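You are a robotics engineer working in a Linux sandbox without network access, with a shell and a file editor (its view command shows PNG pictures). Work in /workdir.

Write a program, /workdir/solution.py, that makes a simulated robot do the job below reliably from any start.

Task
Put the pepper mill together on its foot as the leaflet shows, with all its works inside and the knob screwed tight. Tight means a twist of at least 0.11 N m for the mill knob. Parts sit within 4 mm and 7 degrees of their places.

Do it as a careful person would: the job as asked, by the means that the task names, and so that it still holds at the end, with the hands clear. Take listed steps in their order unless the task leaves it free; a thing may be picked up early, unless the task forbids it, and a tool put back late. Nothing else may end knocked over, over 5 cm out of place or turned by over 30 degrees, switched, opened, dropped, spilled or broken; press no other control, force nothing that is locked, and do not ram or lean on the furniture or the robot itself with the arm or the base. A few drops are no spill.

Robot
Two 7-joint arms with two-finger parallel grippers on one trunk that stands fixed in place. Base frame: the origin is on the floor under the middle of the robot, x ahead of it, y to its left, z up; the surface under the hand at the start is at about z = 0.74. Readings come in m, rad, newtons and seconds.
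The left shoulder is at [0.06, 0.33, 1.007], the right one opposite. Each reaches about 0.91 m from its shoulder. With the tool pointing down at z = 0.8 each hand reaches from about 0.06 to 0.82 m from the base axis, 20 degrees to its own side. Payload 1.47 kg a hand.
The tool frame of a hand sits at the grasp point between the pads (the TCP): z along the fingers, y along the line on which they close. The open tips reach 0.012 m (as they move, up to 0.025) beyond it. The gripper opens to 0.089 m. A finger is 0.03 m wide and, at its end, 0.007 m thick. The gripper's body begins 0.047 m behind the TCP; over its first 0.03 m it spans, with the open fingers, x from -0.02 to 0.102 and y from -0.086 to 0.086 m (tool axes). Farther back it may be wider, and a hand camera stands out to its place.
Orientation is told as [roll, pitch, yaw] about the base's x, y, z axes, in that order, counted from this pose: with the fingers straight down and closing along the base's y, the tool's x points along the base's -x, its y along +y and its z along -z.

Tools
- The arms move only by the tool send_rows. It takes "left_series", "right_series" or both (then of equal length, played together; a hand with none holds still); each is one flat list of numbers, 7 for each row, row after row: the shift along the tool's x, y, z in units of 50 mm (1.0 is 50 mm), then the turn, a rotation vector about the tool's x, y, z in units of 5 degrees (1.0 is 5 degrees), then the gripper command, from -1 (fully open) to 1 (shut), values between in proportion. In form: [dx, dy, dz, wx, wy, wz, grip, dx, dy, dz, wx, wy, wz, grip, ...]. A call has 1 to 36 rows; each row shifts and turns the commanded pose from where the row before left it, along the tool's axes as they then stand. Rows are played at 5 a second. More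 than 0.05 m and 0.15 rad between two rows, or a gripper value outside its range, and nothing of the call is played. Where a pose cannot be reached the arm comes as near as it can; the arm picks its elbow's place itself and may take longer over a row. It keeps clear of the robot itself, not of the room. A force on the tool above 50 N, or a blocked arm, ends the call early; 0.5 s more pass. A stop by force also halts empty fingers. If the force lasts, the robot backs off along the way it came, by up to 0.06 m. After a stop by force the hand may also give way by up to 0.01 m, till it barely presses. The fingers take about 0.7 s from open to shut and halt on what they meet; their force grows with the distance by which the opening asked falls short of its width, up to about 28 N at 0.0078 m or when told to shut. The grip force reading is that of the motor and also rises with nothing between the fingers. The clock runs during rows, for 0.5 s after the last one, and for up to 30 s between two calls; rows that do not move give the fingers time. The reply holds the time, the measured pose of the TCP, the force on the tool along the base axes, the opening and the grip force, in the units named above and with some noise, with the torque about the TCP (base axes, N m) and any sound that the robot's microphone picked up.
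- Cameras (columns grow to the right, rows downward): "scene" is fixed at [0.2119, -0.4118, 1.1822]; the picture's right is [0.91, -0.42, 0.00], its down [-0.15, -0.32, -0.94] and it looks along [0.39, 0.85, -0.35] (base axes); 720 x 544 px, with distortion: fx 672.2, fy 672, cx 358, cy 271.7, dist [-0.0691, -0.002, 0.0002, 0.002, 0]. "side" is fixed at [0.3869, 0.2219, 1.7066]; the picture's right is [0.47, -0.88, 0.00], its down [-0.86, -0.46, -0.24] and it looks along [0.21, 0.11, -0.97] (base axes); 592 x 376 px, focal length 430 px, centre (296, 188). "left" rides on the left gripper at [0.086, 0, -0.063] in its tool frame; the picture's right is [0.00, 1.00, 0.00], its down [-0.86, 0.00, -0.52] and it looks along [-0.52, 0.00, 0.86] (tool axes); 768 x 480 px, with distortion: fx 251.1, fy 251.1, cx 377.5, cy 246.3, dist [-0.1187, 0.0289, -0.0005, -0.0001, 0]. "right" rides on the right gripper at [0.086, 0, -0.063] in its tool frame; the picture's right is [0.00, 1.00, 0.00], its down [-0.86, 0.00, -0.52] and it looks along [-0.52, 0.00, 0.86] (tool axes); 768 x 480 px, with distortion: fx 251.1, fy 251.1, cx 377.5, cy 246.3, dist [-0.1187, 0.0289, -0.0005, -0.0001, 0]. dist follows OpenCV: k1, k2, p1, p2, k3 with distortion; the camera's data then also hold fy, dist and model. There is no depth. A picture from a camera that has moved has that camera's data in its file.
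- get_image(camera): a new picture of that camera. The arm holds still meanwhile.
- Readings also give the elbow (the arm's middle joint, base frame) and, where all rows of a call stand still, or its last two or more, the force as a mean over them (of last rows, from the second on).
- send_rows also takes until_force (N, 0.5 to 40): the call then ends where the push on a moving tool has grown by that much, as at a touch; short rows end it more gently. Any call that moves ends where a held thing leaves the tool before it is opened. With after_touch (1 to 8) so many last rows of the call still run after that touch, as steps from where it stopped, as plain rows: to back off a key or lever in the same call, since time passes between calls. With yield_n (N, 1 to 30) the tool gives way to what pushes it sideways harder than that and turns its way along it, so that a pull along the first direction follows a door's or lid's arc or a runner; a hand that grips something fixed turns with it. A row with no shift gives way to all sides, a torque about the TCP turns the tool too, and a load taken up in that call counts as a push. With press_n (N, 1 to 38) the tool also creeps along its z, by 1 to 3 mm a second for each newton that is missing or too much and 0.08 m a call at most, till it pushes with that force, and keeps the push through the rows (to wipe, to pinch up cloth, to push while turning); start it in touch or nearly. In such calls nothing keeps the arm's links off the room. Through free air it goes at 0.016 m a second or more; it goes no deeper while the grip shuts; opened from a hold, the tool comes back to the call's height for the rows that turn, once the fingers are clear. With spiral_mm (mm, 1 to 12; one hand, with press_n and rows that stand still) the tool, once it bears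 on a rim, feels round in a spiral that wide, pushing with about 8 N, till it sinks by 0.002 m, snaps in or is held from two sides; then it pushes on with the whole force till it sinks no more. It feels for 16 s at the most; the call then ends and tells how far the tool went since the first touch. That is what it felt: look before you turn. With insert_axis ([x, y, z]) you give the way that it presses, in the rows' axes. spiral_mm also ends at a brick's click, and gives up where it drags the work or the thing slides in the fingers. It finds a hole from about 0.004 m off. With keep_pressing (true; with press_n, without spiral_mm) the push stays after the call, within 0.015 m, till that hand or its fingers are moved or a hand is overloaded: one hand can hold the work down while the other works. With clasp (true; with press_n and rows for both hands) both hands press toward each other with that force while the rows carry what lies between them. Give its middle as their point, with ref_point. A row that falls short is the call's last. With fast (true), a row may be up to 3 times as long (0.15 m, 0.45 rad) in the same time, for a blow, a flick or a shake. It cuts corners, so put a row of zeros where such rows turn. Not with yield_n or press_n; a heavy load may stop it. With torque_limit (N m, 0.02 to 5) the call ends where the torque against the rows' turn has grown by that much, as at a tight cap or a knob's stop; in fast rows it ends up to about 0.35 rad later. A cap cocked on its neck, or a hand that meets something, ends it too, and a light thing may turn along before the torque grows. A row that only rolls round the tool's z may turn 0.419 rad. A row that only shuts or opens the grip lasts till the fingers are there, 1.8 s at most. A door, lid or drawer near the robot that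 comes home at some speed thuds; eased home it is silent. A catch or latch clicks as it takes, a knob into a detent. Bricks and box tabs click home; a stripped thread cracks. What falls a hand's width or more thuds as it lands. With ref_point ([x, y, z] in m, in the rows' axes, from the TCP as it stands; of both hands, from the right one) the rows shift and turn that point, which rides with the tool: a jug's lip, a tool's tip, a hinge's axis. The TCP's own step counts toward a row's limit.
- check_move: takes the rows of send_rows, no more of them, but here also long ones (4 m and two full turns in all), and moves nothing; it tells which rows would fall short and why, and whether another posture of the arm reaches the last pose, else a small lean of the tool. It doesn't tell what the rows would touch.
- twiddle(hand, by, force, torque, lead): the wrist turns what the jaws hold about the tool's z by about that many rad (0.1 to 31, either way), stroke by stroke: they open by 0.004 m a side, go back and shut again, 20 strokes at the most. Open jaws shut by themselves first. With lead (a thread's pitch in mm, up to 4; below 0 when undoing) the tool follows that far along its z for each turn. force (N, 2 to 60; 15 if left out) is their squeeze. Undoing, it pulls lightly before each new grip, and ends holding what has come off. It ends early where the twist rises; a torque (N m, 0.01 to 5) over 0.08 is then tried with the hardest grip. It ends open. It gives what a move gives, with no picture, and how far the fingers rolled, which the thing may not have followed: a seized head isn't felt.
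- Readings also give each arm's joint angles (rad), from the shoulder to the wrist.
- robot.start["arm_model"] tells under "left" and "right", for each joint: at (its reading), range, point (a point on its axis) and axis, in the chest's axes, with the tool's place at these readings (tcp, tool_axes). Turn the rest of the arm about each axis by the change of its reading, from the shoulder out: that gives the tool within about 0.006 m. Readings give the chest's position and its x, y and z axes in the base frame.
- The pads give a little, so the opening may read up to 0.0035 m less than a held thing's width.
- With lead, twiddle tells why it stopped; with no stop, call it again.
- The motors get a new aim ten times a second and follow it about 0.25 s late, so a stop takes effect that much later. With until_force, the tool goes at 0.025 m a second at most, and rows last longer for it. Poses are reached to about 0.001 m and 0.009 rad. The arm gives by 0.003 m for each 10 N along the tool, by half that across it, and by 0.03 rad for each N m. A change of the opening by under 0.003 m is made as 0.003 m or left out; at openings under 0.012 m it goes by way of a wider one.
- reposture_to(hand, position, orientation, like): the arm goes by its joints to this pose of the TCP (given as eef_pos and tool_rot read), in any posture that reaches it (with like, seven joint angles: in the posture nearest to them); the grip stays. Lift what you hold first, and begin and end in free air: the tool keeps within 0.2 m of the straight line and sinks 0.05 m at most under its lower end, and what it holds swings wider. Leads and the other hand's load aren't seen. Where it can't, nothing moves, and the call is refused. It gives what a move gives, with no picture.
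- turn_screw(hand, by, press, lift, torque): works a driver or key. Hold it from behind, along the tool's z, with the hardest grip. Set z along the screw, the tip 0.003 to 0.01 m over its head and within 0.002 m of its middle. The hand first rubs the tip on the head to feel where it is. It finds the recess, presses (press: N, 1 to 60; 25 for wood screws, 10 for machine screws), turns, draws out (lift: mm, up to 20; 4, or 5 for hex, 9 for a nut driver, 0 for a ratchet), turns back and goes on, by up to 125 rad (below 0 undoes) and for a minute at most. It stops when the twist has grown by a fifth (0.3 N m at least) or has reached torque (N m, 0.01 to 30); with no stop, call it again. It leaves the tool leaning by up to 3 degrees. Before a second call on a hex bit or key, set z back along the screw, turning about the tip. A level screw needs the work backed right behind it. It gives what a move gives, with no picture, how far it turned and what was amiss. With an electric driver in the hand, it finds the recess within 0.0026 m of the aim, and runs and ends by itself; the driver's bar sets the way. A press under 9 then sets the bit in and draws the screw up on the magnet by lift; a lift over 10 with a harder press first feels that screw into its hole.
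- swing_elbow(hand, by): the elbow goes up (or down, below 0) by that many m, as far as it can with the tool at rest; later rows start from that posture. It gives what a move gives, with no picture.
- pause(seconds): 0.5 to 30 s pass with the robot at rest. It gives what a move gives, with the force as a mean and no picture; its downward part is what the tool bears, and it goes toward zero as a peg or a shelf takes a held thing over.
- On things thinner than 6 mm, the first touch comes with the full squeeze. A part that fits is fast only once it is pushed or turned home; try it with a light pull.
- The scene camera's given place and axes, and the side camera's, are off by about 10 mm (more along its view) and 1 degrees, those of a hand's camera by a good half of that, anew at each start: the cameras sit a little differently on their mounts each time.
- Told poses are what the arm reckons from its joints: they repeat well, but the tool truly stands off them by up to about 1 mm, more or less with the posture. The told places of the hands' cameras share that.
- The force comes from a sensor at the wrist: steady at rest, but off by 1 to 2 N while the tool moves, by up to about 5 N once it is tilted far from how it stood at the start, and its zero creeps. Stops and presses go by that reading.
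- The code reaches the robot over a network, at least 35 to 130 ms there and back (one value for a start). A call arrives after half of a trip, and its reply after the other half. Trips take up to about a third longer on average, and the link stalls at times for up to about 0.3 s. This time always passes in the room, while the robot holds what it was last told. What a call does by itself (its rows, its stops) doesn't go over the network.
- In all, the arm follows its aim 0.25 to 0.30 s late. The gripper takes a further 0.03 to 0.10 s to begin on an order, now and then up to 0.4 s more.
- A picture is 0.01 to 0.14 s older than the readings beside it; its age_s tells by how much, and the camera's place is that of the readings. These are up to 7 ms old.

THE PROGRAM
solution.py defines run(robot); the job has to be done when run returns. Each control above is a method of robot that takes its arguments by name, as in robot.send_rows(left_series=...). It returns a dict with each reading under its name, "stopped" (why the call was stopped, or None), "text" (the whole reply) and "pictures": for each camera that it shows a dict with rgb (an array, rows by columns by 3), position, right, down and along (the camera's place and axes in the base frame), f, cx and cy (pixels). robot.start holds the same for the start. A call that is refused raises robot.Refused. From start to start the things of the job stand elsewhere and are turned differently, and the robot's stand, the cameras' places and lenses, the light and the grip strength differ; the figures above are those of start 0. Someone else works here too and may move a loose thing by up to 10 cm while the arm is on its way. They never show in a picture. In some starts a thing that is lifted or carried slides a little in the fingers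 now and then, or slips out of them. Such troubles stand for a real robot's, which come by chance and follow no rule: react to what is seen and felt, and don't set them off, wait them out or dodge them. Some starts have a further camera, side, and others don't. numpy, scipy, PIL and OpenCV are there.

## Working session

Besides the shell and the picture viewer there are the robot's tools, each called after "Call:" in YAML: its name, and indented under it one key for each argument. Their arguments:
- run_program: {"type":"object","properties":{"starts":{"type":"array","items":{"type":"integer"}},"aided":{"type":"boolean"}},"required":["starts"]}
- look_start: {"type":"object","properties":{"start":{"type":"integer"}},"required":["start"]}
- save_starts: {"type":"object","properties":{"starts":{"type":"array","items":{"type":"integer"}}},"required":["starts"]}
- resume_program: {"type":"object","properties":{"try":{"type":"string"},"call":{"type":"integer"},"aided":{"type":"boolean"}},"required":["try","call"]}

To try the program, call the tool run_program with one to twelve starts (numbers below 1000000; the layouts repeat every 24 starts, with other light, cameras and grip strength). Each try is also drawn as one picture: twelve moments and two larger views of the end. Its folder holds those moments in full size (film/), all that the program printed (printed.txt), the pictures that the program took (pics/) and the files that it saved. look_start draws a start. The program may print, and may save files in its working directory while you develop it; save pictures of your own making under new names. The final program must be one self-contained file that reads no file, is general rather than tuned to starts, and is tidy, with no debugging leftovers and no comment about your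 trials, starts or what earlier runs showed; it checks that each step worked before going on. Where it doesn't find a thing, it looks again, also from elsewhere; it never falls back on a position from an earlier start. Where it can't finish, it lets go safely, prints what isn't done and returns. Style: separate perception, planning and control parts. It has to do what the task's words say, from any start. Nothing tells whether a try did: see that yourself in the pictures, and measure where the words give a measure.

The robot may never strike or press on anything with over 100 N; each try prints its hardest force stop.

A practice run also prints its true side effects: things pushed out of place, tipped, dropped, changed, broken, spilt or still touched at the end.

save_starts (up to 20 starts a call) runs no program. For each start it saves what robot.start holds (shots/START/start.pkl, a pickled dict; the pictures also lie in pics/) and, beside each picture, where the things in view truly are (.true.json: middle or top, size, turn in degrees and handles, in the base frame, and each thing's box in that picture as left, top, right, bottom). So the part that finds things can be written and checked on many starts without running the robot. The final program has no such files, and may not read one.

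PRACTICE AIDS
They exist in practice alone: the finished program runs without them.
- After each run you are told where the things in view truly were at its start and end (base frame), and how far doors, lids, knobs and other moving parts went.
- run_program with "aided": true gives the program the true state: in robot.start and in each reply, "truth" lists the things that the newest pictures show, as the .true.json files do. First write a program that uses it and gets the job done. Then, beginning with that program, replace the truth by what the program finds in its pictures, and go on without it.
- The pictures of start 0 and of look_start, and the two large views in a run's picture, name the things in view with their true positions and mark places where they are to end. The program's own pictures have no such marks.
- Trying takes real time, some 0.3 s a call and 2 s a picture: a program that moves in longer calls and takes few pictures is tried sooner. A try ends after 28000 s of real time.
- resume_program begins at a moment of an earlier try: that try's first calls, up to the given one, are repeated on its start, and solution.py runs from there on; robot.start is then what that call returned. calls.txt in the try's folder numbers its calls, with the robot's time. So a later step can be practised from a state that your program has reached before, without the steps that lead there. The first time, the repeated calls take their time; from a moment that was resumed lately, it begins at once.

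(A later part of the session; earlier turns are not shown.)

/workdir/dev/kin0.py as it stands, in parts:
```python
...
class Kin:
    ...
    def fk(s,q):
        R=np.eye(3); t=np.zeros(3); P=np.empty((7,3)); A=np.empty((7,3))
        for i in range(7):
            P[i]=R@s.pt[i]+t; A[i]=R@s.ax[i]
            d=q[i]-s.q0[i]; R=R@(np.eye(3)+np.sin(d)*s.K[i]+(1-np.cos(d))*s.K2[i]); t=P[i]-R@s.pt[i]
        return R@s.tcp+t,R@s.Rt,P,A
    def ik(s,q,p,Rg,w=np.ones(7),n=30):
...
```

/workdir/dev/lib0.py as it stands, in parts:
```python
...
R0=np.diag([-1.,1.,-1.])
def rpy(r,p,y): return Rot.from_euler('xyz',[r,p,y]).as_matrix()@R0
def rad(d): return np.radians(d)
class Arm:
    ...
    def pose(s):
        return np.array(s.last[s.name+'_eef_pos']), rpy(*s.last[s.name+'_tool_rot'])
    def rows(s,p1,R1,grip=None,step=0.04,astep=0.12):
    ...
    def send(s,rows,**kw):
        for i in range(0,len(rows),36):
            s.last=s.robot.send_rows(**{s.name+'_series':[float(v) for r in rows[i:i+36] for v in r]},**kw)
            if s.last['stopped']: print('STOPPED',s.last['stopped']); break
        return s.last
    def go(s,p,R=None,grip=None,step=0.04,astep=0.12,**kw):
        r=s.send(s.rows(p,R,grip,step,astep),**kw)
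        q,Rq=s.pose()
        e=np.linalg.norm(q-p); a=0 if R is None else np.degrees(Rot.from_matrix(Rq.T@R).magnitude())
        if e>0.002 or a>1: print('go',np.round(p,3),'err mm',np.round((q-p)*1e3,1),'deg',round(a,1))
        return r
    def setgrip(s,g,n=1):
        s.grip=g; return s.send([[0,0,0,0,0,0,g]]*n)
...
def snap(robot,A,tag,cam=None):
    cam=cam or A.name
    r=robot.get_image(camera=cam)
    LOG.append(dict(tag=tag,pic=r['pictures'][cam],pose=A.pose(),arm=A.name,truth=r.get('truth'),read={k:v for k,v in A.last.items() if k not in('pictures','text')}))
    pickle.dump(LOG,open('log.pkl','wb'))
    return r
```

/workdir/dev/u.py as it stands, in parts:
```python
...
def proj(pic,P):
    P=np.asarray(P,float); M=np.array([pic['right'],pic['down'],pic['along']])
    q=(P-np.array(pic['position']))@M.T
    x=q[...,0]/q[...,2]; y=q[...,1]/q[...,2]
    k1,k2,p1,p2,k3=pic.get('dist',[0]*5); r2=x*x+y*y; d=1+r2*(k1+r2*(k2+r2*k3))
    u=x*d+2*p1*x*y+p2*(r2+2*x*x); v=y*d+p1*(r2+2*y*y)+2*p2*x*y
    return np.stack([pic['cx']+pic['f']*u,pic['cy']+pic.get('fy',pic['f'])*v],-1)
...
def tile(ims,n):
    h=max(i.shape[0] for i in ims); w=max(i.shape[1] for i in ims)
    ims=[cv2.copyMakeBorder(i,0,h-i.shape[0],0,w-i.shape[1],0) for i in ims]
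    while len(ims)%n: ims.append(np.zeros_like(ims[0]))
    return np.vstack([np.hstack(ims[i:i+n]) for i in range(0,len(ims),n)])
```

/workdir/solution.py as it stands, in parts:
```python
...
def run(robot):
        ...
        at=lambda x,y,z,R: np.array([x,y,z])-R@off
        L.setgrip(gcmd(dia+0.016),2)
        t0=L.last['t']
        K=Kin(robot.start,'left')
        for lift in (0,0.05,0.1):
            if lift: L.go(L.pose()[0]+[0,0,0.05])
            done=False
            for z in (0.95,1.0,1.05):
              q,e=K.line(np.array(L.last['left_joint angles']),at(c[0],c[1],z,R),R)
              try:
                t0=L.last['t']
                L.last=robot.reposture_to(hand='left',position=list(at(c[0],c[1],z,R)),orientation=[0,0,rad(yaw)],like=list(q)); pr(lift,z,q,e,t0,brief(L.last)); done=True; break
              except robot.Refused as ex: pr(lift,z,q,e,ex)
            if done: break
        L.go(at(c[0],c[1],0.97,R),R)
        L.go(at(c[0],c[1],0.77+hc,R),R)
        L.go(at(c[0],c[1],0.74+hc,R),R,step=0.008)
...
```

View /workdir/dev/m1.png

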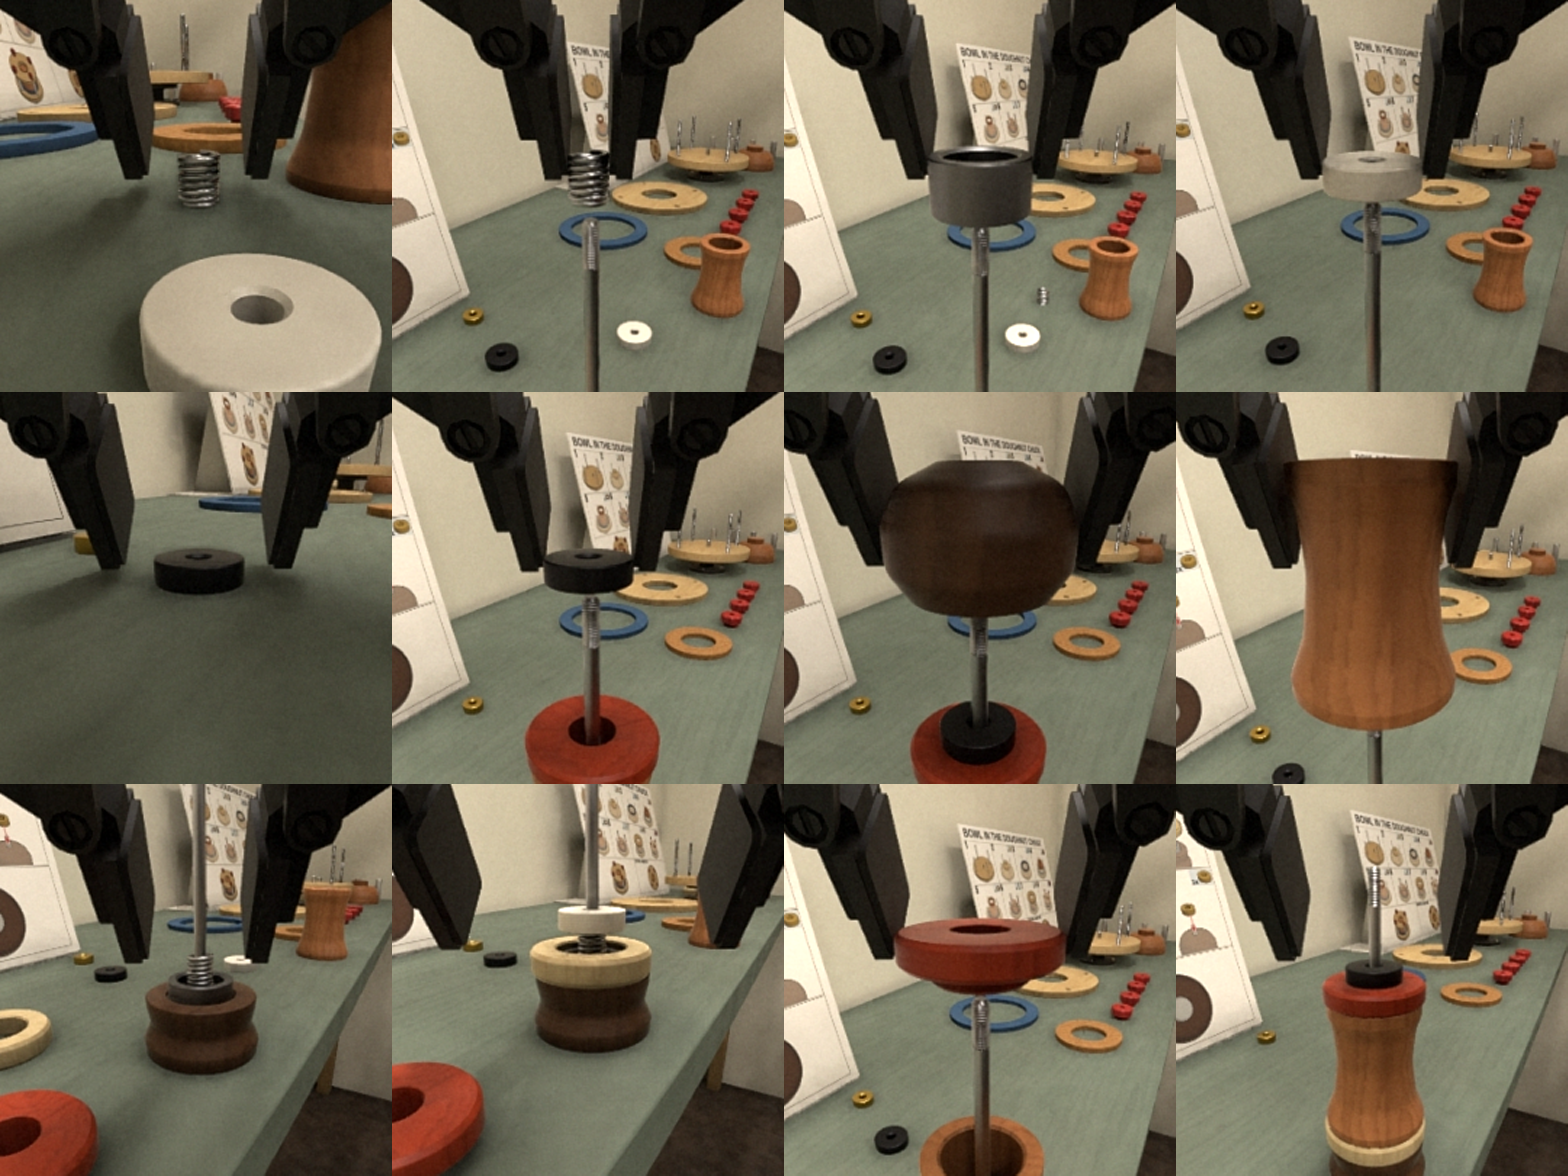

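```bash
cd /workdir; cat > /tmp/a.py <<'E'
import sys; sys.path.insert(0,'dev')
from u import *; from kin0 import *
def spheres(K,q):
    x,R,P,A=K.fk(q)
    W=P[5]; E=P[3]; a=A[4]*np.sign(A[4]@(W-E)); s=A[5]
    back=x-0.247*R[:,2]
    S=[(E,0.075)]
    K1=W-0.20*a
    for f in (0.33,0.66,1): S.append((E+(K1-E)*f,0.06))
    for d,o,r in ((0.15,0.0,0.05),(0.10,0.025,0.05),(0.05,0.04,0.05),(0,0.04,0.05),(0,-0.01,0.05)): S.append((W-d*a+o*s,r))
    S+=[((W+back)/2,0.055),(back,0.048),(x-0.20*R[:,2],0.045),(x-0.16*R[:,2],0.045)]
    return S
def draw(pic,K,q):
    im=np.clip(pic['rgb'][:,:,::-1]*1.3,0,255).astype(np.uint8).copy()
    for c,r in spheres(K,q):
        d=c-pic['position']; D=np.linalg.norm(d); d/=D
        if d@pic['along']<0.3: continue
        u=np.cross(d,[0,0,1.]);u/=np.linalg.norm(u); v=np.cross(d,u); t=np.linspace(0,6.3,40)[:,None]
        cv2.polylines(im,[proj(pic,c+r*(np.cos(t)*u+np.sin(t)*v)).astype(np.int32)],True,(0,0,255),1)
    return im
st=pickle.load(open('shots/1/start.pkl','rb')); K=Kin(st,'left')
ims=[]
L={l['tag']:l for l in pickle.load(open('runs/005_start1/log.pkl','rb'))}
l=L['grip shut']; ims.append(draw(l['pic'],K,l['read']['left_joint angles'])[::-1,::-1])
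ims.append(draw(st['pictures']['scene'],Kin(st,'right'),st['right_joint angles']))
L={l['tag']:l for l in pickle.load(open('runs/006_start1/log.pkl','rb'))}
for t,cam in (('ring burr over','scene'),('ring burr over','side')):
    # picture taken right after the snap
    fs=sorted(glob.glob(f'runs/006_start1/pics/*_left.json')); i=list(L).index(t)+1; n=int(fs[i].split('/')[-1][:3])
    f=[g for g in sorted(glob.glob(f'runs/006_start1/pics/*_{cam}.json')) if int(g.split('/')[-1][:3])>n][0]
    pic={k:np.array(v) if isinstance(v,list) else v for k,v in json.load(open(f)).items()}; pic['rgb']=cv2.imread(f[:-4]+'png')[:,:,::-1]
    ims.append(draw(pic,K,L[t]['read']['left_joint angles']))
cv2.imwrite('dev/m1.png',tile(ims,2))
E
python3 /tmp/a.py
```

```text
(no output)
```

View /workdir/dev/m1.png

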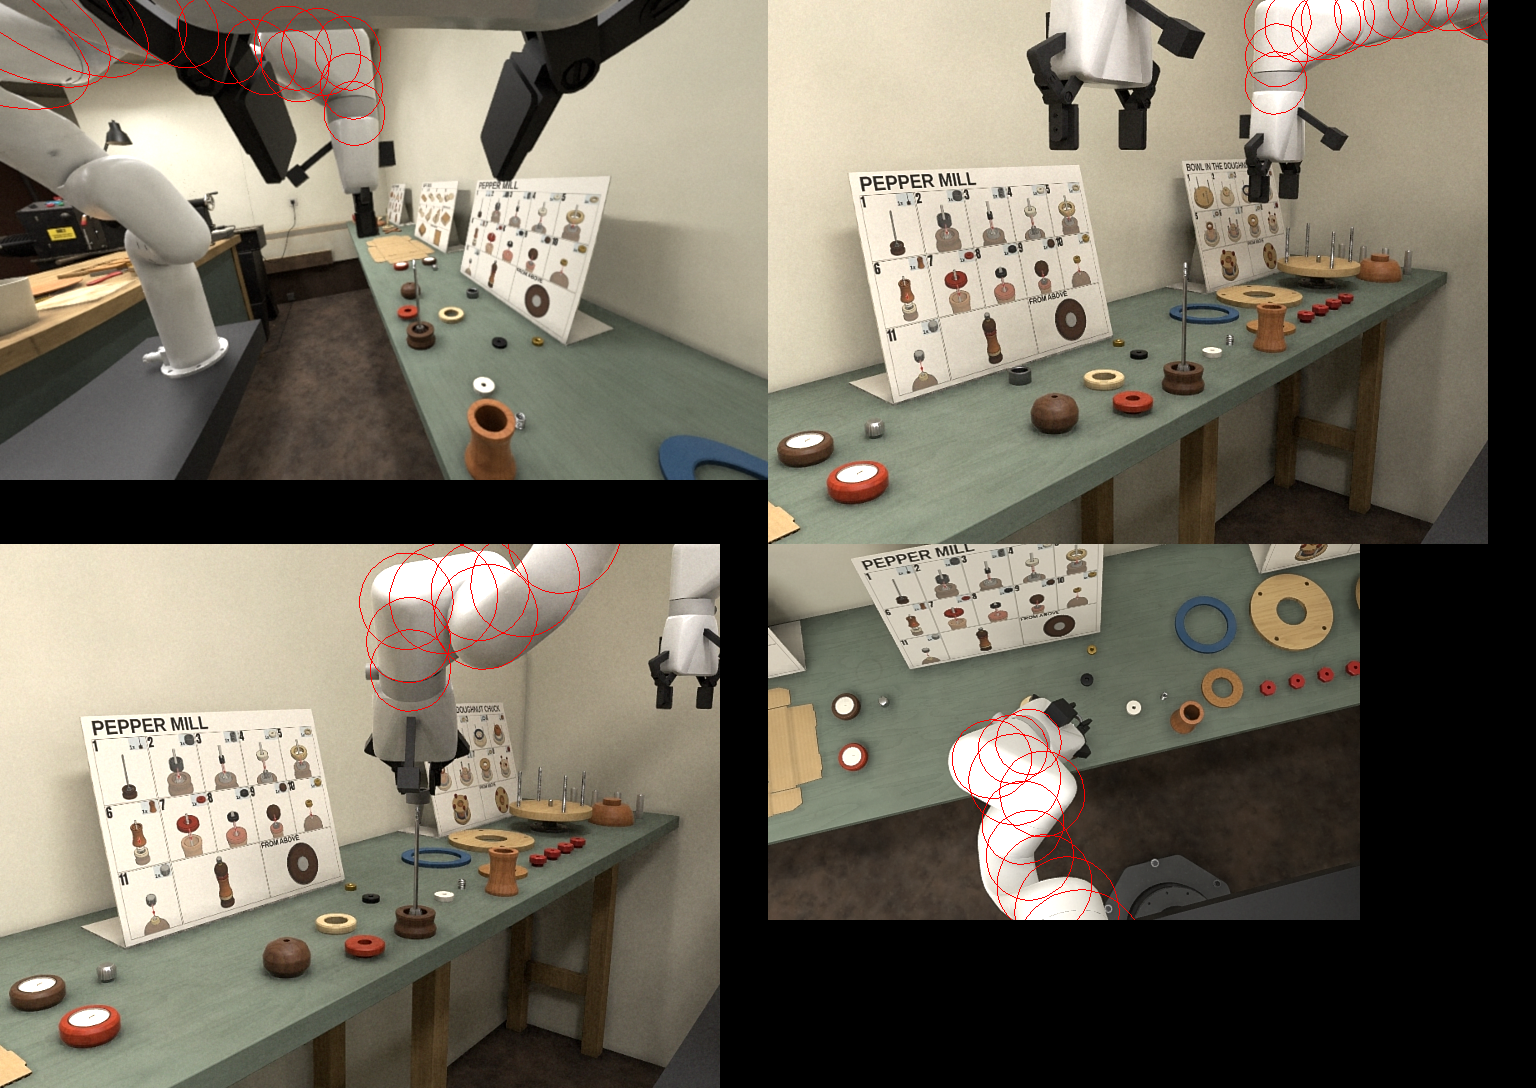

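```bash
cd /workdir; grep -n -B8 twiddle runs/008_start1/calls.txt | head -9; cat >> dev/lib0.py <<'E'
def tip(gap): return 0.012+np.sqrt(0.055**2-(gap/2-0.0089)**2)-0.04204
def gcmd(gap): return float(np.clip(1-2*gap/0.0888,-1,1))
out=open('out.txt','w')
def pr(*a): print(*a,file=out,flush=True)
def brief(r,side='left'):
    o='right' if side=='left' else 'left'
    return ' | '.join(l for l in r['text'].split('\n') if not l.startswith((o,'chest',side+'_elbow','truth',side+'_joint',side+'_gripper_f',side+' joints',side+'_contact')))[:900]
def eul(R): return [float(v) for v in Rot.from_matrix(R@R0).as_euler('xyz')]
def tr(robot,n):
    r=robot.get_image(camera='scene')
    for t in r['truth']:
        if t['name']==n: return t['centre'],t['yaw'],t['tilt']
E
cat dev/lib0.py dev/kin0.py > solution.py; cat >> solution.py <<'E'
def run(robot):
    L=Arm(robot,'left'); Rr=Arm(robot,'right'); L.grip=1
    f=np.array([0.5328,0.2303,0.74])
    L.go(L.pose()[0]+[0,0,0.02]); Rr.last=L.last
    K=Kin(robot.start,'right'); rng=np.random.default_rng(0)
    R=Rot.from_euler('yz',[-80,50],degrees=True).as_matrix()@np.diag([-1,-1,1.])@R0
    p=f+[0,0,0.026]-R[:,2]*0.010
    pre=p-R[:,2]*0.08+[0,0,0.05]
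    sols=[]
    for i in range(60):
        q,e=K.ik(rng.uniform(K.lim[:,0],K.lim[:,1])*0.7,pre,R,n=60)
        if e<1e-4:
            x,_,P,A=K.fk(q); sols.append((P[5][2],P[3][2],q))
    q0=np.array(robot.start['right_joint angles'])
    sols=[s for s in sols if s[0]>0.9 and s[1]>1.05]; sols.sort(key=lambda s:np.abs(s[2]-q0).sum())
    for s in sols[:3]: pr(np.round(s[0],3),np.round(s[1],3),np.round(s[2],2))
    t0=L.last['t']
    Rr.last=robot.reposture_to(hand='right',position=list(pre),orientation=eul(R),like=list(sols[0][2])); pr(t0,brief(Rr.last,'right'),Rr.last['right_joint angles'])
    Rr.go(p-R[:,2]*0.06,R,step=0.02,until_force=5)
    Rr.go(p,R,step=0.01,until_force=5); Rr.setgrip(1,3); pr(brief(Rr.last,'right'),tr(robot,'mill foot'))
    snap(robot,Rr,'hold')
    L.last=Rr.last
    c=np.array(tr(robot,'mill foot')[0]); R=rpy(0,0,rad(-45)); hc=0.006
    at=lambda z: np.array([c[0],c[1],z+hc+tip(0.022)])
    L.go(at(0.92),R,step=0.01); r=L.go(at(0.90),R,step=0.002,until_force=3); pr(brief(r))
    pr('MARK',r['t'])
    for by,tq in ((31,0.15),(31,0.15),(3,0.2),(3,0.3),(3,0.45),(3,0.6)):
        L.last=robot.twiddle(hand='left',by=by,lead=1.0,force=15,torque=tq); pr(tq,brief(L.last),L.last['stopped'])
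        pr(tr(robot,'mill knob'),tr(robot,'mill foot'))
E
```

```text
262-262 224.4 s send_rows
263-263 224.5 s get_image
264-264 226.2 s send_rows
265-265 229.2 s send_rows
266-266 230.4 s send_rows
267-267 231.2 s send_rows
268-268 231.2 s get_image
269-269 232.8 s send_rows
270:270 251.6 s twiddle
```

Call:
resume_program:
  try: "runs/008_start1"
  call: 267
  aided: true

```text
start 1: the program ran to its end; ended at 263 s after 28 calls; force stops 0; side effects: mill foot is still touched; mill band is still touched; picture: runs/009_start1/film.png
truly, at the start (base frame, m): mill foot middle [0.532, 0.23, 0.827], turned 71.0 degrees; ring burr middle [0.722, 0.357, 0.749], turned -155.0 degrees; mill spring middle [0.59, 0.01, 0.748], turned 41.0 degrees; shaft guide middle [0.581, 0.08, 0.744], turned 31.0 degrees; maple band middle [0.626, 0.288, 0.746], turned -43.0 degrees; mill barrel middle [0.529, -0.016, 0.775], turned 94.0 degrees; mill collar middle [0.537, 0.335, 0.748], turned -92.0 degrees; drive disc middle [0.665, 0.161, 0.744], turned -91.0 degrees; mill head middle [0.575, 0.435, 0.759], turned -138.0 degrees; brass spacer middle [0.729, 0.134, 0.744], turned 134.0 degrees; mill knob middle [0.712, 0.589, 0.75], turned -117.0 degrees; cork collar middle [0.58, -0.118, 0.744], turned -90.0 degrees; clamp knob middle [0.555, -0.21, 0.749], turned -90.0 degrees; rim pad middle [0.73, -0.128, 0.744], turned -90.0 degrees; clamp knob middle [0.555, -0.276, 0.749], turned -90.0 degrees; tea light holder middle [0.61, 0.667, 0.749], turned -90.0 degrees
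truly, at the end (base frame, m): mill foot middle [0.532, 0.232, 0.827], turned 71.0 degrees; maple band middle [0.533, 0.233, 0.776], turned -83.0 degrees; mill barrel middle [0.533, 0.232, 0.817], turned 108.0 degrees; mill collar middle [0.534, 0.231, 0.854], turned -127.0 degrees; mill head middle [0.533, 0.232, 0.881], turned -167.0 degrees; brass spacer middle [0.533, 0.231, 0.904], turned 128.0 degrees; mill knob middle [0.712, 0.589, 0.75], turned -117.0 degrees; pepper mill leaflet middle [0.83, 0.314, 0.887], turned -91.0 degrees; cork collar middle [0.58, -0.118, 0.744], turned -90.0 degrees; rim pad middle [0.73, -0.128, 0.744], turned -90.0 degrees; clamp knob middle [0.555, -0.21, 0.749], turned -90.0 degrees
truly, parts that move: gift box inner wall turns from 90 (shut) to 0 (open) degrees: 0 at the start, 0 to 0 on the way, 0 at the end; gift box wall top turns from 90 (shut) to 0 (open) degrees: -0 at the start, -0 to -0 on the way, -0 at the end; gift box front wall turns from 90 (shut) to 0 (open) degrees: -0 at the start, -0 to -0 on the way, -0 at the end; gift box right front ear turns from 90 (shut) to 0 (open) degrees: -0 at the start, -0 to -0 on the way, -0 at the end; gift box left front ear turns from 90 (shut) to 0 (open) degrees: -0 at the start, -0 to -0 on the way, -0 at the end
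go [0.526 0.223 0.768] err mm [-2.3  0.4 -0.1] deg 0.2
STOPPED stopped in row 8 (left hand): the force on the tool changed by as much as was asked; the commanded pose now lies on the row's line, as far along as the tool got
go [0.532 0.232 0.931] err mm [0.6 0.1 8.2] deg 0.2
```

```bash
cd /workdir; cat $(ls -d runs/* | tail -1)/out.txt | cut -c1-700
```

```text
0.926 1.13 [ 2.95 -1.05 -2.11  2.13  3.01  0.9   2.33]
230.4 t: 237.9 | right_eef_pos: [0.4763, 0.1631, 0.832] | right_tool_rot: [0.0, 1.394, -2.269] | right_wrist_torque: [0.09, -0.02, 0.14] | right_finger_gap: 0.0888 [2.899, -1.138, -2.049, 2.126, 3.007, 0.887, 2.225]
t: 245.4 | right_eef_pos: [0.5244, 0.2233, 0.7681] | right_tool_rot: [-0.006, 1.396, -2.279] | right_mean force: [-2.22, -0.89, 0.22] | right_wrist_torque: [0.11, -0.08, 0.0] | right_finger_gap: 0.057 ([0.532, 0.232, 0.828], 71.0, 0)
t: 249.3 | left_eef_pos: [0.5326, 0.2321, 0.9391] | left_tool_rot: [0.003, 0.0, -0.787] | left_wrist_torque: [-0.09, -0.04, 0.03] | left_finger_gap: 0.0 | stopped in row 8 (left hand): the force on the tool changed by as much as was asked; the commanded pose now lies on the row's line, as far along as the tool got
MARK 249.3
0.15 t: 251.4 | left_eef_pos: [0.5327, 0.2321, 0.9391] | left_tool_rot: [0.003, 0.0, -0.787] | left_mean force: [-0.31, 0.59, 0.06] | left_wrist_torque: [-0.08, -0.05, 0.03] | left_finger_gap: 0.0 | fingers rolled: 0.0 | strokes: 0 | stopped: the jaws are shut, and hold nothing the jaws are shut, and hold nothing
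([0.712, 0.589, 0.75], -117.0, 0) ([0.532, 0.232, 0.828], 71.0, 0)
0.15 t: 253.6 | left_eef_pos: [0.5327, 0.2321, 0.9391] | left_tool_rot: [0.003, 0.0, -0.787] | left_mean force: [-0.29, 0.55, -0.13] | left_wrist_torque: [-0.07, -0.04, 0.02] | left_finger_gap: 0.0 | fingers rolled: 0.0 | strokes: 0 | stopped: the jaws are shut, and hold nothing the jaws are shut, and hold nothing
([0.712, 0.589, 0.75], -117.0, 0) ([0.532, 0.232, 0.828], 71.0, 0)
0.2 t: 255.8 | left_eef_pos: [0.5327, 0.2321, 0.9391] | left_tool_rot: [0.003, 0.0, -0.787] | left_mean force: [-0.29, 0.55, -0.12] | left_wrist_torque: [-0.09, -0.04, 0.03] | left_finger_gap: 0.0 | fingers rolled: 0.0 | strokes: 0 | stopped: the jaws are shut, and hold nothing the jaws are shut, and hold nothing
([0.712, 0.589, 0.75], -117.0, 0) ([0.532, 0.232, 0.828], 71.0, 0)
0.3 t: 258.0 | left_eef_pos: [0.5327, 0.2321, 0.9391] | left_tool_rot: [0.003, 0.0, -0.787] | left_mean force: [-0.27, 0.56, -0.06] | left_wrist_torque: [-0.09, -0.04, 0.02] | left_finger_gap: 0.0 | fingers rolled: 0.0 | strokes: 0 | stopped: the jaws are shut, and hold nothing the jaws are shut, and hold nothing
([0.712, 0.589, 0.75], -117.0, 0) ([0.532, 0.232, 0.828], 71.0, 0)
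0.45 t: 260.2 | left_eef_pos: [0.5327, 0.2321, 0.9391] | left_tool_rot: [0.003, 0.0, -0.787] | left_mean force: [-0.25, 0.58, 0.0] | left_wrist_torque: [-0.09, -0.03, 0.02] | left_finger_gap: 0.0 | fingers rolled: 0.0 | strokes: 0 | stopped: the jaws are shut, and hold nothing the jaws are shut, and hold nothing
([0.712, 0.589, 0.75], -117.0, 0) ([0.532, 0.232, 0.828], 71.0, 0)
0.6 t: 262.4 | left_eef_pos: [0.5327, 0.2321, 0.9391] | left_tool_rot: [0.003, 0.0, -0.787] | left_mean force: [-0.28, 0.53, -0.03] | left_wrist_torque: [-0.08, -0.05, 0.03] | left_finger_gap: 0.0 | fingers rolled: 0.0 | strokes: 0 | stopped: the jaws are shut, and hold nothing the jaws are shut, and hold nothing
([0.712, 0.589, 0.75], -117.0, 0) ([0.532, 0.232, 0.827], 71.0, 0)
```

```bash
cd /workdir; grep -n -B3 twiddle runs/009_start1/calls.txt | head -4; cat dev/lib0.py dev/kin0.py > solution.py; cat >> solution.py <<'E'
def run(robot):
    L=Arm(robot,'left'); L.grip=gcmd(0.04)
    R=rpy(0,0,rad(-45)); hc=0.006
    at=lambda c,z: np.array([c[0],c[1],z+hc+tip(0.022)])
    L.go(L.pose()[0]+[0,0,0.04])
    k=[0.712,0.589]
    L.go(at([0.66,0.5],0.93),R); L.go(at(k,0.80),R); L.go(at(k,0.77),R); L.go(at(k,0.74),R,step=0.008); L.setgrip(1,3); pr(brief(L.last))
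    L.go(at(k,0.80),R); L.go(at([0.66,0.5],0.94),R)
    c=np.array(tr(robot,'mill foot')[0])
    L.go(at(c,0.94),R); L.go(at(c,0.92),R,step=0.01); L.go(at(c,0.92),R); r=L.go(at(c,0.90),R,step=0.002,until_force=3); pr(brief(r))
    pr('MARK',r['t'])
    for by,tq in ((31,0.15),(31,0.15),(3,0.2),(3,0.3),(3,0.45),(3,0.6)):
        L.last=robot.twiddle(hand='left',by=by,lead=1.0,force=15,torque=tq); pr(tq,brief(L.last),L.last['stopped'])
        pr(tr(robot,'mill knob'),tr(robot,'mill foot'))
E
```

```text
275-275 245.5 s get_image
276-276 247.1 s send_rows
277-277 249.3 s send_rows
278:278 251.4 s twiddle
```

Call:
resume_program:
  try: "runs/009_start1"
  call: 276
  aided: true

```text
start 1: the program ran to its end; ended at 492 s after 31 calls; force stops 0; side effects: mill foot is still touched; mill band is still touched; mill barrel is still touched; picture: runs/010_start1/film.png
truly, at the start (base frame, m): mill foot middle [0.532, 0.23, 0.827], turned 71.0 degrees; ring burr middle [0.722, 0.357, 0.749], turned -155.0 degrees; mill spring middle [0.59, 0.01, 0.748], turned 41.0 degrees; shaft guide middle [0.581, 0.08, 0.744], turned 31.0 degrees; maple band middle [0.626, 0.288, 0.746], turned -43.0 degrees; mill barrel middle [0.529, -0.016, 0.775], turned 94.0 degrees; mill collar middle [0.537, 0.335, 0.748], turned -92.0 degrees; drive disc middle [0.665, 0.161, 0.744], turned -91.0 degrees; mill head middle [0.575, 0.435, 0.759], turned -138.0 degrees; brass spacer middle [0.729, 0.134, 0.744], turned 134.0 degrees; mill knob middle [0.712, 0.589, 0.75], turned -117.0 degrees; cork collar middle [0.58, -0.118, 0.744], turned -90.0 degrees; clamp knob middle [0.555, -0.21, 0.749], turned -90.0 degrees; rim pad middle [0.73, -0.128, 0.744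], turned -90.0 degrees; clamp knob middle [0.555, -0.276, 0.749], turned -90.0 degrees; tea light holder middle [0.61, 0.667, 0.749], turned -90.0 degrees
truly, at the end (base frame, m): mill foot middle [0.532, 0.231, 0.828], turned 71.0 degrees; maple band middle [0.533, 0.231, 0.776], turned -82.0 degrees; mill barrel middle [0.533, 0.231, 0.817], turned 108.0 degrees; mill collar middle [0.533, 0.23, 0.854], turned -127.0 degrees; mill head middle [0.533, 0.231, 0.881], turned -167.0 degrees; brass spacer middle [0.532, 0.231, 0.904], turned 128.0 degrees; mill knob middle [0.532, 0.231, 0.918], turned -107.0 degrees; pepper mill leaflet middle [0.83, 0.314, 0.887], turned -91.0 degrees; cork collar middle [0.58, -0.118, 0.744], turned -90.0 degrees; rim pad middle [0.73, -0.128, 0.744], turned -90.0 degrees; clamp knob middle [0.555, -0.21, 0.749], turned -90.0 degrees
truly, parts that move: gift box inner wall turns from 90 (shut) to 0 (open) degrees: 0 at the start, 0 to 0 on the way, 0 at the end; gift box wall top turns from 90 (shut) to 0 (open) degrees: -0 at the start, -0 to -0 on the way, -0 at the end; gift box front wall turns from 90 (shut) to 0 (open) degrees: -0 at the start, -0 to -0 on the way, -0 at the end; gift box left front ear turns from 90 (shut) to 0 (open) degrees: -0 at the start, -0 to -0 on the way, -0 at the end; gift box right front ear turns from 90 (shut) to 0 (open) degrees: -0 at the start, -0 to -0 on the way, -0 at the end
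STOPPED stopped in row 5 (left hand): the force on the tool changed by as much as was asked; the commanded pose now lies on the row's line, as far along as the tool got
go [0.532 0.231 0.931] err mm [ 0.4  0.  14.5] deg 0.4
```

```bash
cd /workdir; cat $(ls -d runs/* | tail -1)/out.txt | sed 's/left_//g' | cut -c1-600
```

```text
t: 257.4 | eef_pos: [0.7124, 0.589, 0.7716] | tool_rot: [-0.002, 0.002, -0.789] | mean force: [-0.54, 0.84, 0.48] | wrist_torque: [-0.07, -0.08, 0.02] | finger_gap: 0.0218
t: 265.9 | eef_pos: [0.5324, 0.231, 0.9454] | tool_rot: [-0.003, 0.0, -0.78] | wrist_torque: [-0.11, -0.12, 0.02] | finger_gap: 0.0218 | stopped in row 5 (left hand): the force on the tool changed by as much as was asked; the commanded pose now lies on the row's line, as far along as the tool got
MARK 265.9
0.15 t: 329.0 | eef_pos: [0.5319, 0.2302, 0.9422] | tool_rot: [0.003, -0.01, 0.26] | mean force: [-0.86, 0.64, 0.03] | wrist_torque: [-0.09, -0.15, 0.0] | finger_gap: 0.0329 | fingers rolled: 20.944 | strokes: 7 None
([0.532, 0.231, 0.92], 123.0, 0) ([0.532, 0.231, 0.827], 71.0, 0)
0.15 t: 403.6 | eef_pos: [0.5324, 0.2304, 0.94] | tool_rot: [-0.012, 0.009, -2.819] | mean force: [-0.52, 0.32, 0.03] | wrist_torque: [-0.03, -0.08, 0.01] | finger_gap: 0.0333 | fingers rolled: 16.162 | strokes: 8 | stopped: the twist at the wrist rose to the torque asked for the twist at the wrist rose to the torque asked for
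([0.532, 0.231, 0.918], -96.0, 0) ([0.532, 0.231, 0.827], 71.0, 0)
0.2 t: 414.1 | eef_pos: [0.532, 0.2298, 0.9401] | tool_rot: [0.014, -0.012, 0.464] | mean force: [-0.71, 0.37, 0.07] | wrist_torque: [-0.04, -0.11, 0.01] | finger_gap: 0.0333 | fingers rolled: 3.002 | strokes: 2 None
([0.532, 0.231, 0.918], -103.0, 0) ([0.532, 0.231, 0.827], 71.0, 0)
0.3 t: 439.2 | eef_pos: [0.5321, 0.2301, 0.9397] | tool_rot: [0.009, -0.014, 0.602] | mean force: [-0.75, 0.59, 0.36] | wrist_torque: [-0.08, -0.13, 0.01] | finger_gap: 0.034 | fingers rolled: 3.002 | strokes: 3 None
([0.532, 0.231, 0.918], -105.0, 0) ([0.532, 0.231, 0.827], 71.0, 0)
0.45 t: 469.8 | eef_pos: [0.533, 0.2302, 0.9394] | tool_rot: [-0.005, -0.014, 1.087] | mean force: [-0.92, 0.37, 0.47] | wrist_torque: [-0.04, -0.12, 0.01] | finger_gap: 0.0333 | fingers rolled: 2.443 | strokes: 4 | stopped: it turns too hard, or the strokes slip, at about 0.21 N m it turns too hard, or the strokes slip, at about 0.21 N m
([0.532, 0.231, 0.918], -106.0, 0) ([0.532, 0.231, 0.827], 71.0, 0)
0.6 t: 491.9 | eef_pos: [0.5329, 0.2301, 0.9393] | tool_rot: [-0.01, -0.014, 1.222] | mean force: [-1.06, 0.2, 0.61] | wrist_torque: [-0.04, -0.15, 0.01] | finger_gap: 0.034 | fingers rolled: 3.002 | strokes: 3 None
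([0.532, 0.231, 0.918], -107.0, 0) ([0.532, 0.231, 0.828], 71.0, 0)
```

```bash
cd /workdir; cat dev/lib0.py dev/kin0.py > solution.py; cat >> solution.py <<'E'
def run(robot):
    np.set_printoptions(precision=1,suppress=True)
    L=Arm(robot,'left'); Rr=Arm(robot,'right')
    T={t['name']:np.array(t['centre']) for t in robot.start['truth']}
    Rr.go([0.33,-0.35,1.05],rpy(0,0,rad(-30))); L.last=Rr.last
    def settle(p,R,n=3,show=True):
        es=[]
        for i in range(n):
            L.send(L.rows(p,R)+[[0,0,0,0,0,0,L.grip]]*2); es.append((L.pose()[0]-p)*1e3)
        if show: pr('settle',*es)
    # survey
    for x,y,z,lean,yaw in [(0.66,0.50,1.0,0,-30),(0.66,0.28,1.0,0,-45),(0.64,0.05,1.0,0,-60),(0.62,0.05,1.0,-20,-150),(0.62,0.28,1.0,-20,-180),(0.6,0.5,1.0,-20,-180),(0.55,0.35,1.0,0,-250),(0.55,0.3,1.0,0,-150),(0.55,0.3,1.0,30,-70)]:
        R=rpy(0,rad(-lean),rad(yaw)); L.go([x,y,z],R); 
        e=[(L.pose()[0]-[x,y,z])*1e3]
        for i in range(3): L.setgrip(-1,2); e.append((L.pose()[0]-[x,y,z])*1e3)
        pr('still',*e); snap(robot,L,'survey')
    f=T['mill foot']; R=rpy(0,rad(-38),rad(-50)); off=np.array([0.008,0,0.017])
    at=lambda x,y,z,R: np.array([x,y,z])-R@off
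    L.go(at(f[0],f[1],0.95,R),R,grip=gcmd(0.03)); L.go(at(f[0],f[1],0.89,R),R,step=0.01); settle(at(f[0],f[1],0.89,R),R)
    L.setgrip(1,3); pr(brief(L.last))
    L.go(at(f[0],f[1],0.92,R),R,step=0.01); L.setgrip(1,3); pr(brief(L.last)); snap(robot,L,'foot held')
    L.go(at(0.54,0.3,0.92,R),R,step=0.02); L.go(at(0.54,0.3,0.895,R),R,step=0.01); L.go(at(0.54,0.3,0.885,R),R,step=0.001,until_force=2); pr(brief(L.last))
    L.setgrip(gcmd(0.03),3); L.go(at(0.54,0.3,0.96,R),R,step=0.02)
    pr(tr(robot,'mill foot'))
    c=T['shaft guide']; dia=.031; hc=.002; R=rpy(0,rad(-38),rad(-50)); off=np.array([0.015,0,tip(dia)])
    L.go(at(c[0],c[1],0.95,R),R,grip=gcmd(0.05));R=rpy(0,rad(-38),rad(-95)); L.go(at(c[0],c[1],0.82,R),R); snap(robot,L,'hover'); L.go(at(c[0],c[1],0.76,R),R); settle(at(c[0],c[1],0.742,R),R)
    L.setgrip(1,3); pr(brief(L.last)); L.go(at(c[0],c[1],0.95,R),R); R=rpy(0,rad(-38),rad(-60))
    f=tr(robot,'mill foot')[0]; L.go(at(f[0],f[1],0.95,R),R)
    for d in (0,1.5,-1.5,2.2,-2.2,3,-3,4,-4):
        f=np.array(tr(robot,'mill foot')[0]); g=f+np.array([np.cos(rad(-60)),np.sin(rad(-60)),0])*d*1e-3
        L.go(at(g[0],g[1],0.92,R),R,step=0.01); settle(at(g[0],g[1],0.92,R),R,2)
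        r=L.go(at(g[0],g[1],0.908,R),R,step=0.001,until_force=2)
        q,Rq=L.pose(); pr(d,'z',round((q+Rq@off)[2]-hc,4),bool(r['stopped']),r['left_contact_force'],tr(robot,'mill foot'),tr(robot,'shaft guide'))
        L.go(at(g[0],g[1],0.925,R),R,step=0.005)
E
```

```text
(no output)
```

Call:
run_program:
  starts: [2]
  aided: true

```text
start 2: the program ran to its end; ended at 155 s after 144 calls; force stops 0; side effects: mill guide is still touched; picture: runs/011_start2/film.png
truly, at the start (base frame, m): mill foot middle [0.684, 0.377, 0.827], turned 161.0 degrees; ring burr middle [0.683, -0.015, 0.749], turned 180.0 degrees; mill spring middle [0.715, 0.058, 0.748], turned 54.0 degrees; shaft guide middle [0.661, 0.098, 0.744], turned -62.0 degrees; maple band middle [0.602, 0.506, 0.746], turned 151.0 degrees; mill barrel middle [0.56, 0.1, 0.775], turned -172.0 degrees; mill collar middle [0.757, 0.465, 0.748], turned -113.0 degrees; drive disc middle [0.579, 0.2, 0.744], turned 148.0 degrees; mill head middle [0.76, 0.193, 0.759], turned 14.0 degrees; brass spacer middle [0.754, 0.26, 0.744], turned -92.0 degrees; mill knob middle [0.781, 0.341, 0.75], turned 45.0 degrees; cork collar middle [0.58, -0.118, 0.744], turned -90.0 degrees; clamp knob middle [0.555, -0.21, 0.749], turned -90.0 degrees; clamp knob middle [0.555, -0.276, 0.749], turned -90.0 degrees; rim pad middle [0.73, -0.128, 0.744], turned -90.0 degrees
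truly, at the end (base frame, m): mill foot middle [0.541, 0.301, 0.827], turned 161.0 degrees; ring burr middle [0.683, -0.015, 0.749], turned 180.0 degrees; mill spring middle [0.715, 0.058, 0.748], turned 54.0 degrees; shaft guide middle [0.539, 0.304, 0.929], turned -27.0 degrees; maple band middle [0.602, 0.506, 0.746], turned 151.0 degrees; mill barrel middle [0.56, 0.1, 0.775], turned -172.0 degrees; mill collar middle [0.757, 0.465, 0.748], turned -113.0 degrees; drive disc middle [0.579, 0.2, 0.744], turned 148.0 degrees; mill head middle [0.76, 0.193, 0.759], turned 14.0 degrees; brass spacer middle [0.754, 0.26, 0.744], turned -92.0 degrees; mill knob middle [0.781, 0.341, 0.75], turned 45.0 degrees; pepper mill leaflet middle [0.883, 0.292, 0.887], turned -90.0 degrees; clamp knob middle [0.555, -0.276, 0.749], turned -90.0 degrees; clamp knob middle [0.555, -0.21, 0.749], turned -90.0 degrees; tea light holder middle [0.61, 0.667, 0.749], turned -90.0 degrees
truly, parts that move: gift box inner wall turns from 90 (shut) to 0 (open) degrees: 0 at the start, 0 to 0 on the way, 0 at the end
go [0.6 0.3 1. ] err mm [ 0.5 -0.8 -1.8] deg 0.6
STOPPED stopped in row 9 (left hand): the force on the tool changed by as much as was asked; the commanded pose now lies on the row's line, as far along as the tool got
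go [0.5 0.3 0.9] err mm [ 0.5 -0.3  4.6] deg 0.4
go [0.5 0.3 1. ] err mm [ 1.2  1.7 -0.7] deg 0.1
STOPPED stopped in row 9 (left hand): the force on the tool changed by as much as was asked; the commanded pose now lies on the row's line, as far along as the tool got
go [0.5 0.3 0.9] err mm [ 0.2 -0.8  6.1] deg 0.2
STOPPED stopped in row 7 (left hand): the force on the tool changed by as much as was asked; the commanded pose now lies on the row's line, as far along as the tool got
go [0.5 0.3 0.9] err mm [-0.5  0.4  6.2] deg 0.1
STOPPED stopped in row 7 (left hand): the force on the tool changed by as much as was asked; the commanded pose now lies on the row's line, as far along as the tool got
go [0.5 0.3 0.9] err mm [0.4 0.1 7.8] deg 0.2
STOPPED stopped in row 9 (left hand): the force on the tool changed by as much as was asked; the commanded pose now lies on the row's line, as far along as the tool got
go [0.5 0.3 0.9] err mm [ 0.5 -0.2  6.1] deg 0.5
STOPPED stopped in row 7 (left hand): the force on the tool changed by as much as was asked; the commanded pose now lies on the row's line, as far along as the tool got
go [0.5 0.3 0.9] err mm [0.3 0.3 7.8] deg 0.2
STOPPED stopped in row 9 (left hand): the force on the tool changed by as much as was asked; the commanded pose now lies on the row's line, as far along as the tool got
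go [0.5 0.3 0.9] err mm [-0.4 -0.5  6.5] deg 0.1
STOPPED stopped in row 8 (left hand): the force on the tool changed by as much as was asked; the commanded pose now lies on the row's line, as far along as the tool got
go [0.5 0.3 0.9] err mm [ 0.6 -0.6  7.6] deg 0.2
STOPPED stopped in row 7 (left hand): the force on the tool changed by as much as was asked; the commanded pose now lies on the row's line, as far along as the tool got
go [0.5 0.3 0.9] err mm [0.1 0.2 7.6] deg 0.4
```

```bash
cd /workdir; cat $(ls -d runs/* | tail -1)/out.txt | sed 's/left_//g' | cut -c1-300
```

```text
still [-0.3  0.7  0.7] [-0.5  0.6 -0.4] [ 0.   0.  -0.4] [-0.1  0.  -0.3]
still [ 0.2  1.4 -0.3] [ 0.6  0.2 -0.4] [ 0.7  0.3 -0.4] [ 0.7  0.3 -0.4]
still [-0.4  0.6  0.4] [-1.   0.1  0.2] [-1.   0.1  0.2] [-1.   0.1  0.2]
still [0.3 0.3 0.6] [0.4 0.2 0.3] [0.4 0.2 0.4] [0.4 0.1 0.4]
still [ 0.5 -0.8 -1.8] [ 0.9 -0.3 -1.5] [ 0.9 -0.3 -1.5] [ 0.9 -0.3 -1.5]
still [-0.2 -0.5 -0.3] [-0.8 -0.1 -0.4] [-0.7 -0.1 -0.4] [-0.7 -0.1 -0.4]
still [ 0.6  0.  -1. ] [ 0.6  0.3 -0.5] [ 0.7  0.3 -0.1] [ 0.7  0.3 -0.1]
still [ 0.   0.1 -0.7] [ 0.1  0.1 -1. ] [ 0.1  0.1 -1. ] [ 0.1  0.1 -1. ]
still [-0.1  0.4  0.4] [0.1 0.2 0.5] [0.1 0.2 0.5] [0.1 0.2 0.5]
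settle [ 0.7  0.2 -0.3] [-0.2  0.   0.5] [ 0.1  0.  -0.3]
t: 65.4 | eef_pos: [0.6813, 0.3801, 0.9079] | tool_rot: [0.002, -0.665, -0.871] | mean force: [-0.02, 0.05, 0.13] | wrist_torque: [-0.01, 0.01, -0.02] | finger_gap: 0.0055
t: 68.1 | eef_pos: [0.6813, 0.3801, 0.9387] | tool_rot: [0.004, -0.665, -0.88] | mean force: [0.06, 0.13, -1.26] | wrist_torque: [-0.02, -0.01, -0.02] | finger_gap: 0.0055
t: 74.4 | eef_pos: [0.5378, 0.3029, 0.9079] | tool_rot: [0.007, -0.66, -0.879] | wrist_torque: [-0.01, -0.01, -0.01] | finger_gap: 0.0055 | stopped in row 9 (left hand): the force on the tool changed by as much as was asked; the commanded pose now lies on the row's line, as far along as the tool got
([0.541, 0.301, 0.827], 161.0, 0)
settle [ 0.4  0.9 -0.5] [ 0.5 -0.4  1.1] [-0.4  0.5 -1.4]
t: 88.0 | eef_pos: [0.661, 0.1018, 0.7693] | tool_rot: [0.004, -0.664, -1.657] | mean force: [0.43, -0.11, 0.4] | wrist_torque: [0.06, 0.05, -0.06] | finger_gap: 0.0307
settle [ 0.4 -0.1  0.2] [-0.4  0.4  0.2]
0 z 0.9121 True [0.2, 0.3, 0.1] ([0.541, 0.301, 0.827], 161.0, 0) ([0.541, 0.3, 0.918], -27.0, 0)
settle [ 0.5  0.  -0.2] [-0.8  0.3 -0.3]
1.5 z 0.9122 True [0.3, 0.4, 0.5] ([0.541, 0.301, 0.828], 161.0, 0) ([0.541, 0.3, 0.918], -27.0, 0)
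settle [ 0.4 -0.4  0.1] [-0.1  0.3  0. ]
-1.5 z 0.9065 False [0.4, 0.2, 0.3] ([0.541, 0.301, 0.827], 161.0, 0) ([0.54, 0.302, 0.912], -27.0, 0)
settle [-0.1  0.  -0.5] [0.3 0.  0.7]
2.2 z 0.9138 True [0.3, 0.3, 0.7] ([0.541, 0.301, 0.827], 161.0, 0) ([0.543, 0.299, 0.919], -27.0, 0)
settle [-0.  -0.3 -0.4] [ 0.1 -0.2 -0.4]
-2.2 z 0.9121 True [0.4, -0.2, 0.5] ([0.541, 0.301, 0.828], 161.0, 0) ([0.541, 0.302, 0.918], -27.0, 1)
settle [-0.   0.2 -0.9] [-0.3  0.  -0.1]
3 z 0.9138 True [0.3, 0.0, 0.5] ([0.541, 0.301, 0.827], 161.0, 0) ([0.543, 0.299, 0.919], -27.0, 0)
settle [-0.2  0.2 -1. ] [-0.1  0.1  0.2]
-3 z 0.9125 True [0.4, -0.2, 0.4] ([0.541, 0.302, 0.828], 161.0, 0) ([0.54, 0.303, 0.918], -27.0, 0)
settle [-0.3  0.3 -0.1] [ 0.3 -0.7  0. ]
4 z 0.9136 True [0.4, 0.0, 0.8] ([0.541, 0.301, 0.827], 161.0, 0) ([0.544, 0.297, 0.919], -27.0, 0)
settle [-0.2 -0.4  0.1] [0.7 0.3 0.1]
-4 z 0.9136 True [0.3, 0.1, 0.6] ([0.541, 0.301, 0.827], 161.0, 0) ([0.539, 0.304, 0.919], -27.0, 1)
```

```bash
cd /workdir; tail -2 runs/011_start2/calls.txt; cat dev/lib0.py dev/kin0.py > solution.py; cat >> solution.py <<'E'
def run(robot):
    np.set_printoptions(precision=1,suppress=True)
    L=Arm(robot,'left'); L.grip=1
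    def settle(p,R,n=2,show=True):
        es=[]
        for i in range(n):
            L.send(L.rows(p,R)+[[0,0,0,0,0,0,L.grip]]*4); es.append((L.pose()[0]-p)*1e3)
        return es
    dia=.031; hc=.002; off=np.array([0.015,0,tip(dia)]); R=rpy(0,rad(-38),rad(-60))
    at=lambda x,y,z,R: np.array([x,y,z])-R@off
    u=np.array([np.cos(rad(-60)),np.sin(rad(-60)),0]); v=np.array([-u[1],u[0],0])
    for d,e in ((0,0),(0.6,0),(1.2,0),(-2.4,0),(-3,0),(-0.9,1),(-0.9,-1),(-0.9,2),(-0.9,-2),(-0.9,3),(-0.9,-3)):
        g=np.array([0.541,0.301,0])+(u*d+v*e)*1e-3
        es=settle(at(g[0],g[1],0.92,R),R)
        rows=L.rows(L.pose()[0]-[0,0,0.013],None,step=0.001)
        r=robot.send_rows(left_series=[float(x) for w in rows for x in w],until_force=6); L.last=r
        q,Rq=L.pose(); pr(d,e,*es,'z',round((q+Rq@off)[2]-hc,4),bool(r['stopped']),r['left_contact_force'],tr(robot,'mill foot'),tr(robot,'shaft guide'))
        L.send(L.rows(at(g[0],g[1],0.92,R),R,step=0.005)+[[0,0,0,0,0,0,1]]*3)
E
```

```text
143 154.2 s get_image
144 155.2 s send_rows
```

Call:
resume_program:
  try: "runs/011_start2"
  call: 144
  aided: true

```text
start 2: the program ran to its end; ended at 245 s after 66 calls; force stops 0; side effects: mill guide is still touched; picture: runs/012_start2/film.png
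truly, at the start (base frame, m): mill foot middle [0.684, 0.377, 0.827], turned 161.0 degrees; ring burr middle [0.683, -0.015, 0.749], turned 180.0 degrees; mill spring middle [0.715, 0.058, 0.748], turned 54.0 degrees; shaft guide middle [0.661, 0.098, 0.744], turned -62.0 degrees; maple band middle [0.602, 0.506, 0.746], turned 151.0 degrees; mill barrel middle [0.56, 0.1, 0.775], turned -172.0 degrees; mill collar middle [0.757, 0.465, 0.748], turned -113.0 degrees; drive disc middle [0.579, 0.2, 0.744], turned 148.0 degrees; mill head middle [0.76, 0.193, 0.759], turned 14.0 degrees; brass spacer middle [0.754, 0.26, 0.744], turned -92.0 degrees; mill knob middle [0.781, 0.341, 0.75], turned 45.0 degrees; cork collar middle [0.58, -0.118, 0.744], turned -90.0 degrees; clamp knob middle [0.555, -0.21, 0.749], turned -90.0 degrees; clamp knob middle [0.555, -0.276, 0.749], turned -90.0 degrees; rim pad middle [0.73, -0.128, 0.744], turned -90.0 degrees
truly, at the end (base frame, m): mill foot middle [0.541, 0.301, 0.827], turned 161.0 degrees; ring burr middle [0.683, -0.015, 0.749], turned 180.0 degrees; mill spring middle [0.715, 0.058, 0.748], turned 54.0 degrees; shaft guide middle [0.538, 0.3, 0.924], turned -23.0 degrees; maple band middle [0.602, 0.506, 0.746], turned 151.0 degrees; mill barrel middle [0.56, 0.1, 0.775], turned -172.0 degrees; mill collar middle [0.757, 0.465, 0.748], turned -113.0 degrees; drive disc middle [0.579, 0.2, 0.744], turned 148.0 degrees; mill head middle [0.76, 0.193, 0.759], turned 14.0 degrees; brass spacer middle [0.754, 0.26, 0.744], turned -92.0 degrees; mill knob middle [0.781, 0.341, 0.75], turned 45.0 degrees; pepper mill leaflet middle [0.883, 0.292, 0.887], turned -90.0 degrees; clamp knob middle [0.555, -0.276, 0.749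], turned -90.0 degrees; clamp knob middle [0.555, -0.21, 0.749], turned -90.0 degrees; tea light holder middle [0.61, 0.667, 0.749], turned -90.0 degrees
truly, parts that move: gift box inner wall turns from 90 (shut) to 0 (open) degrees: 0 at the start, 0 to 0 on the way, 0 at the end
```

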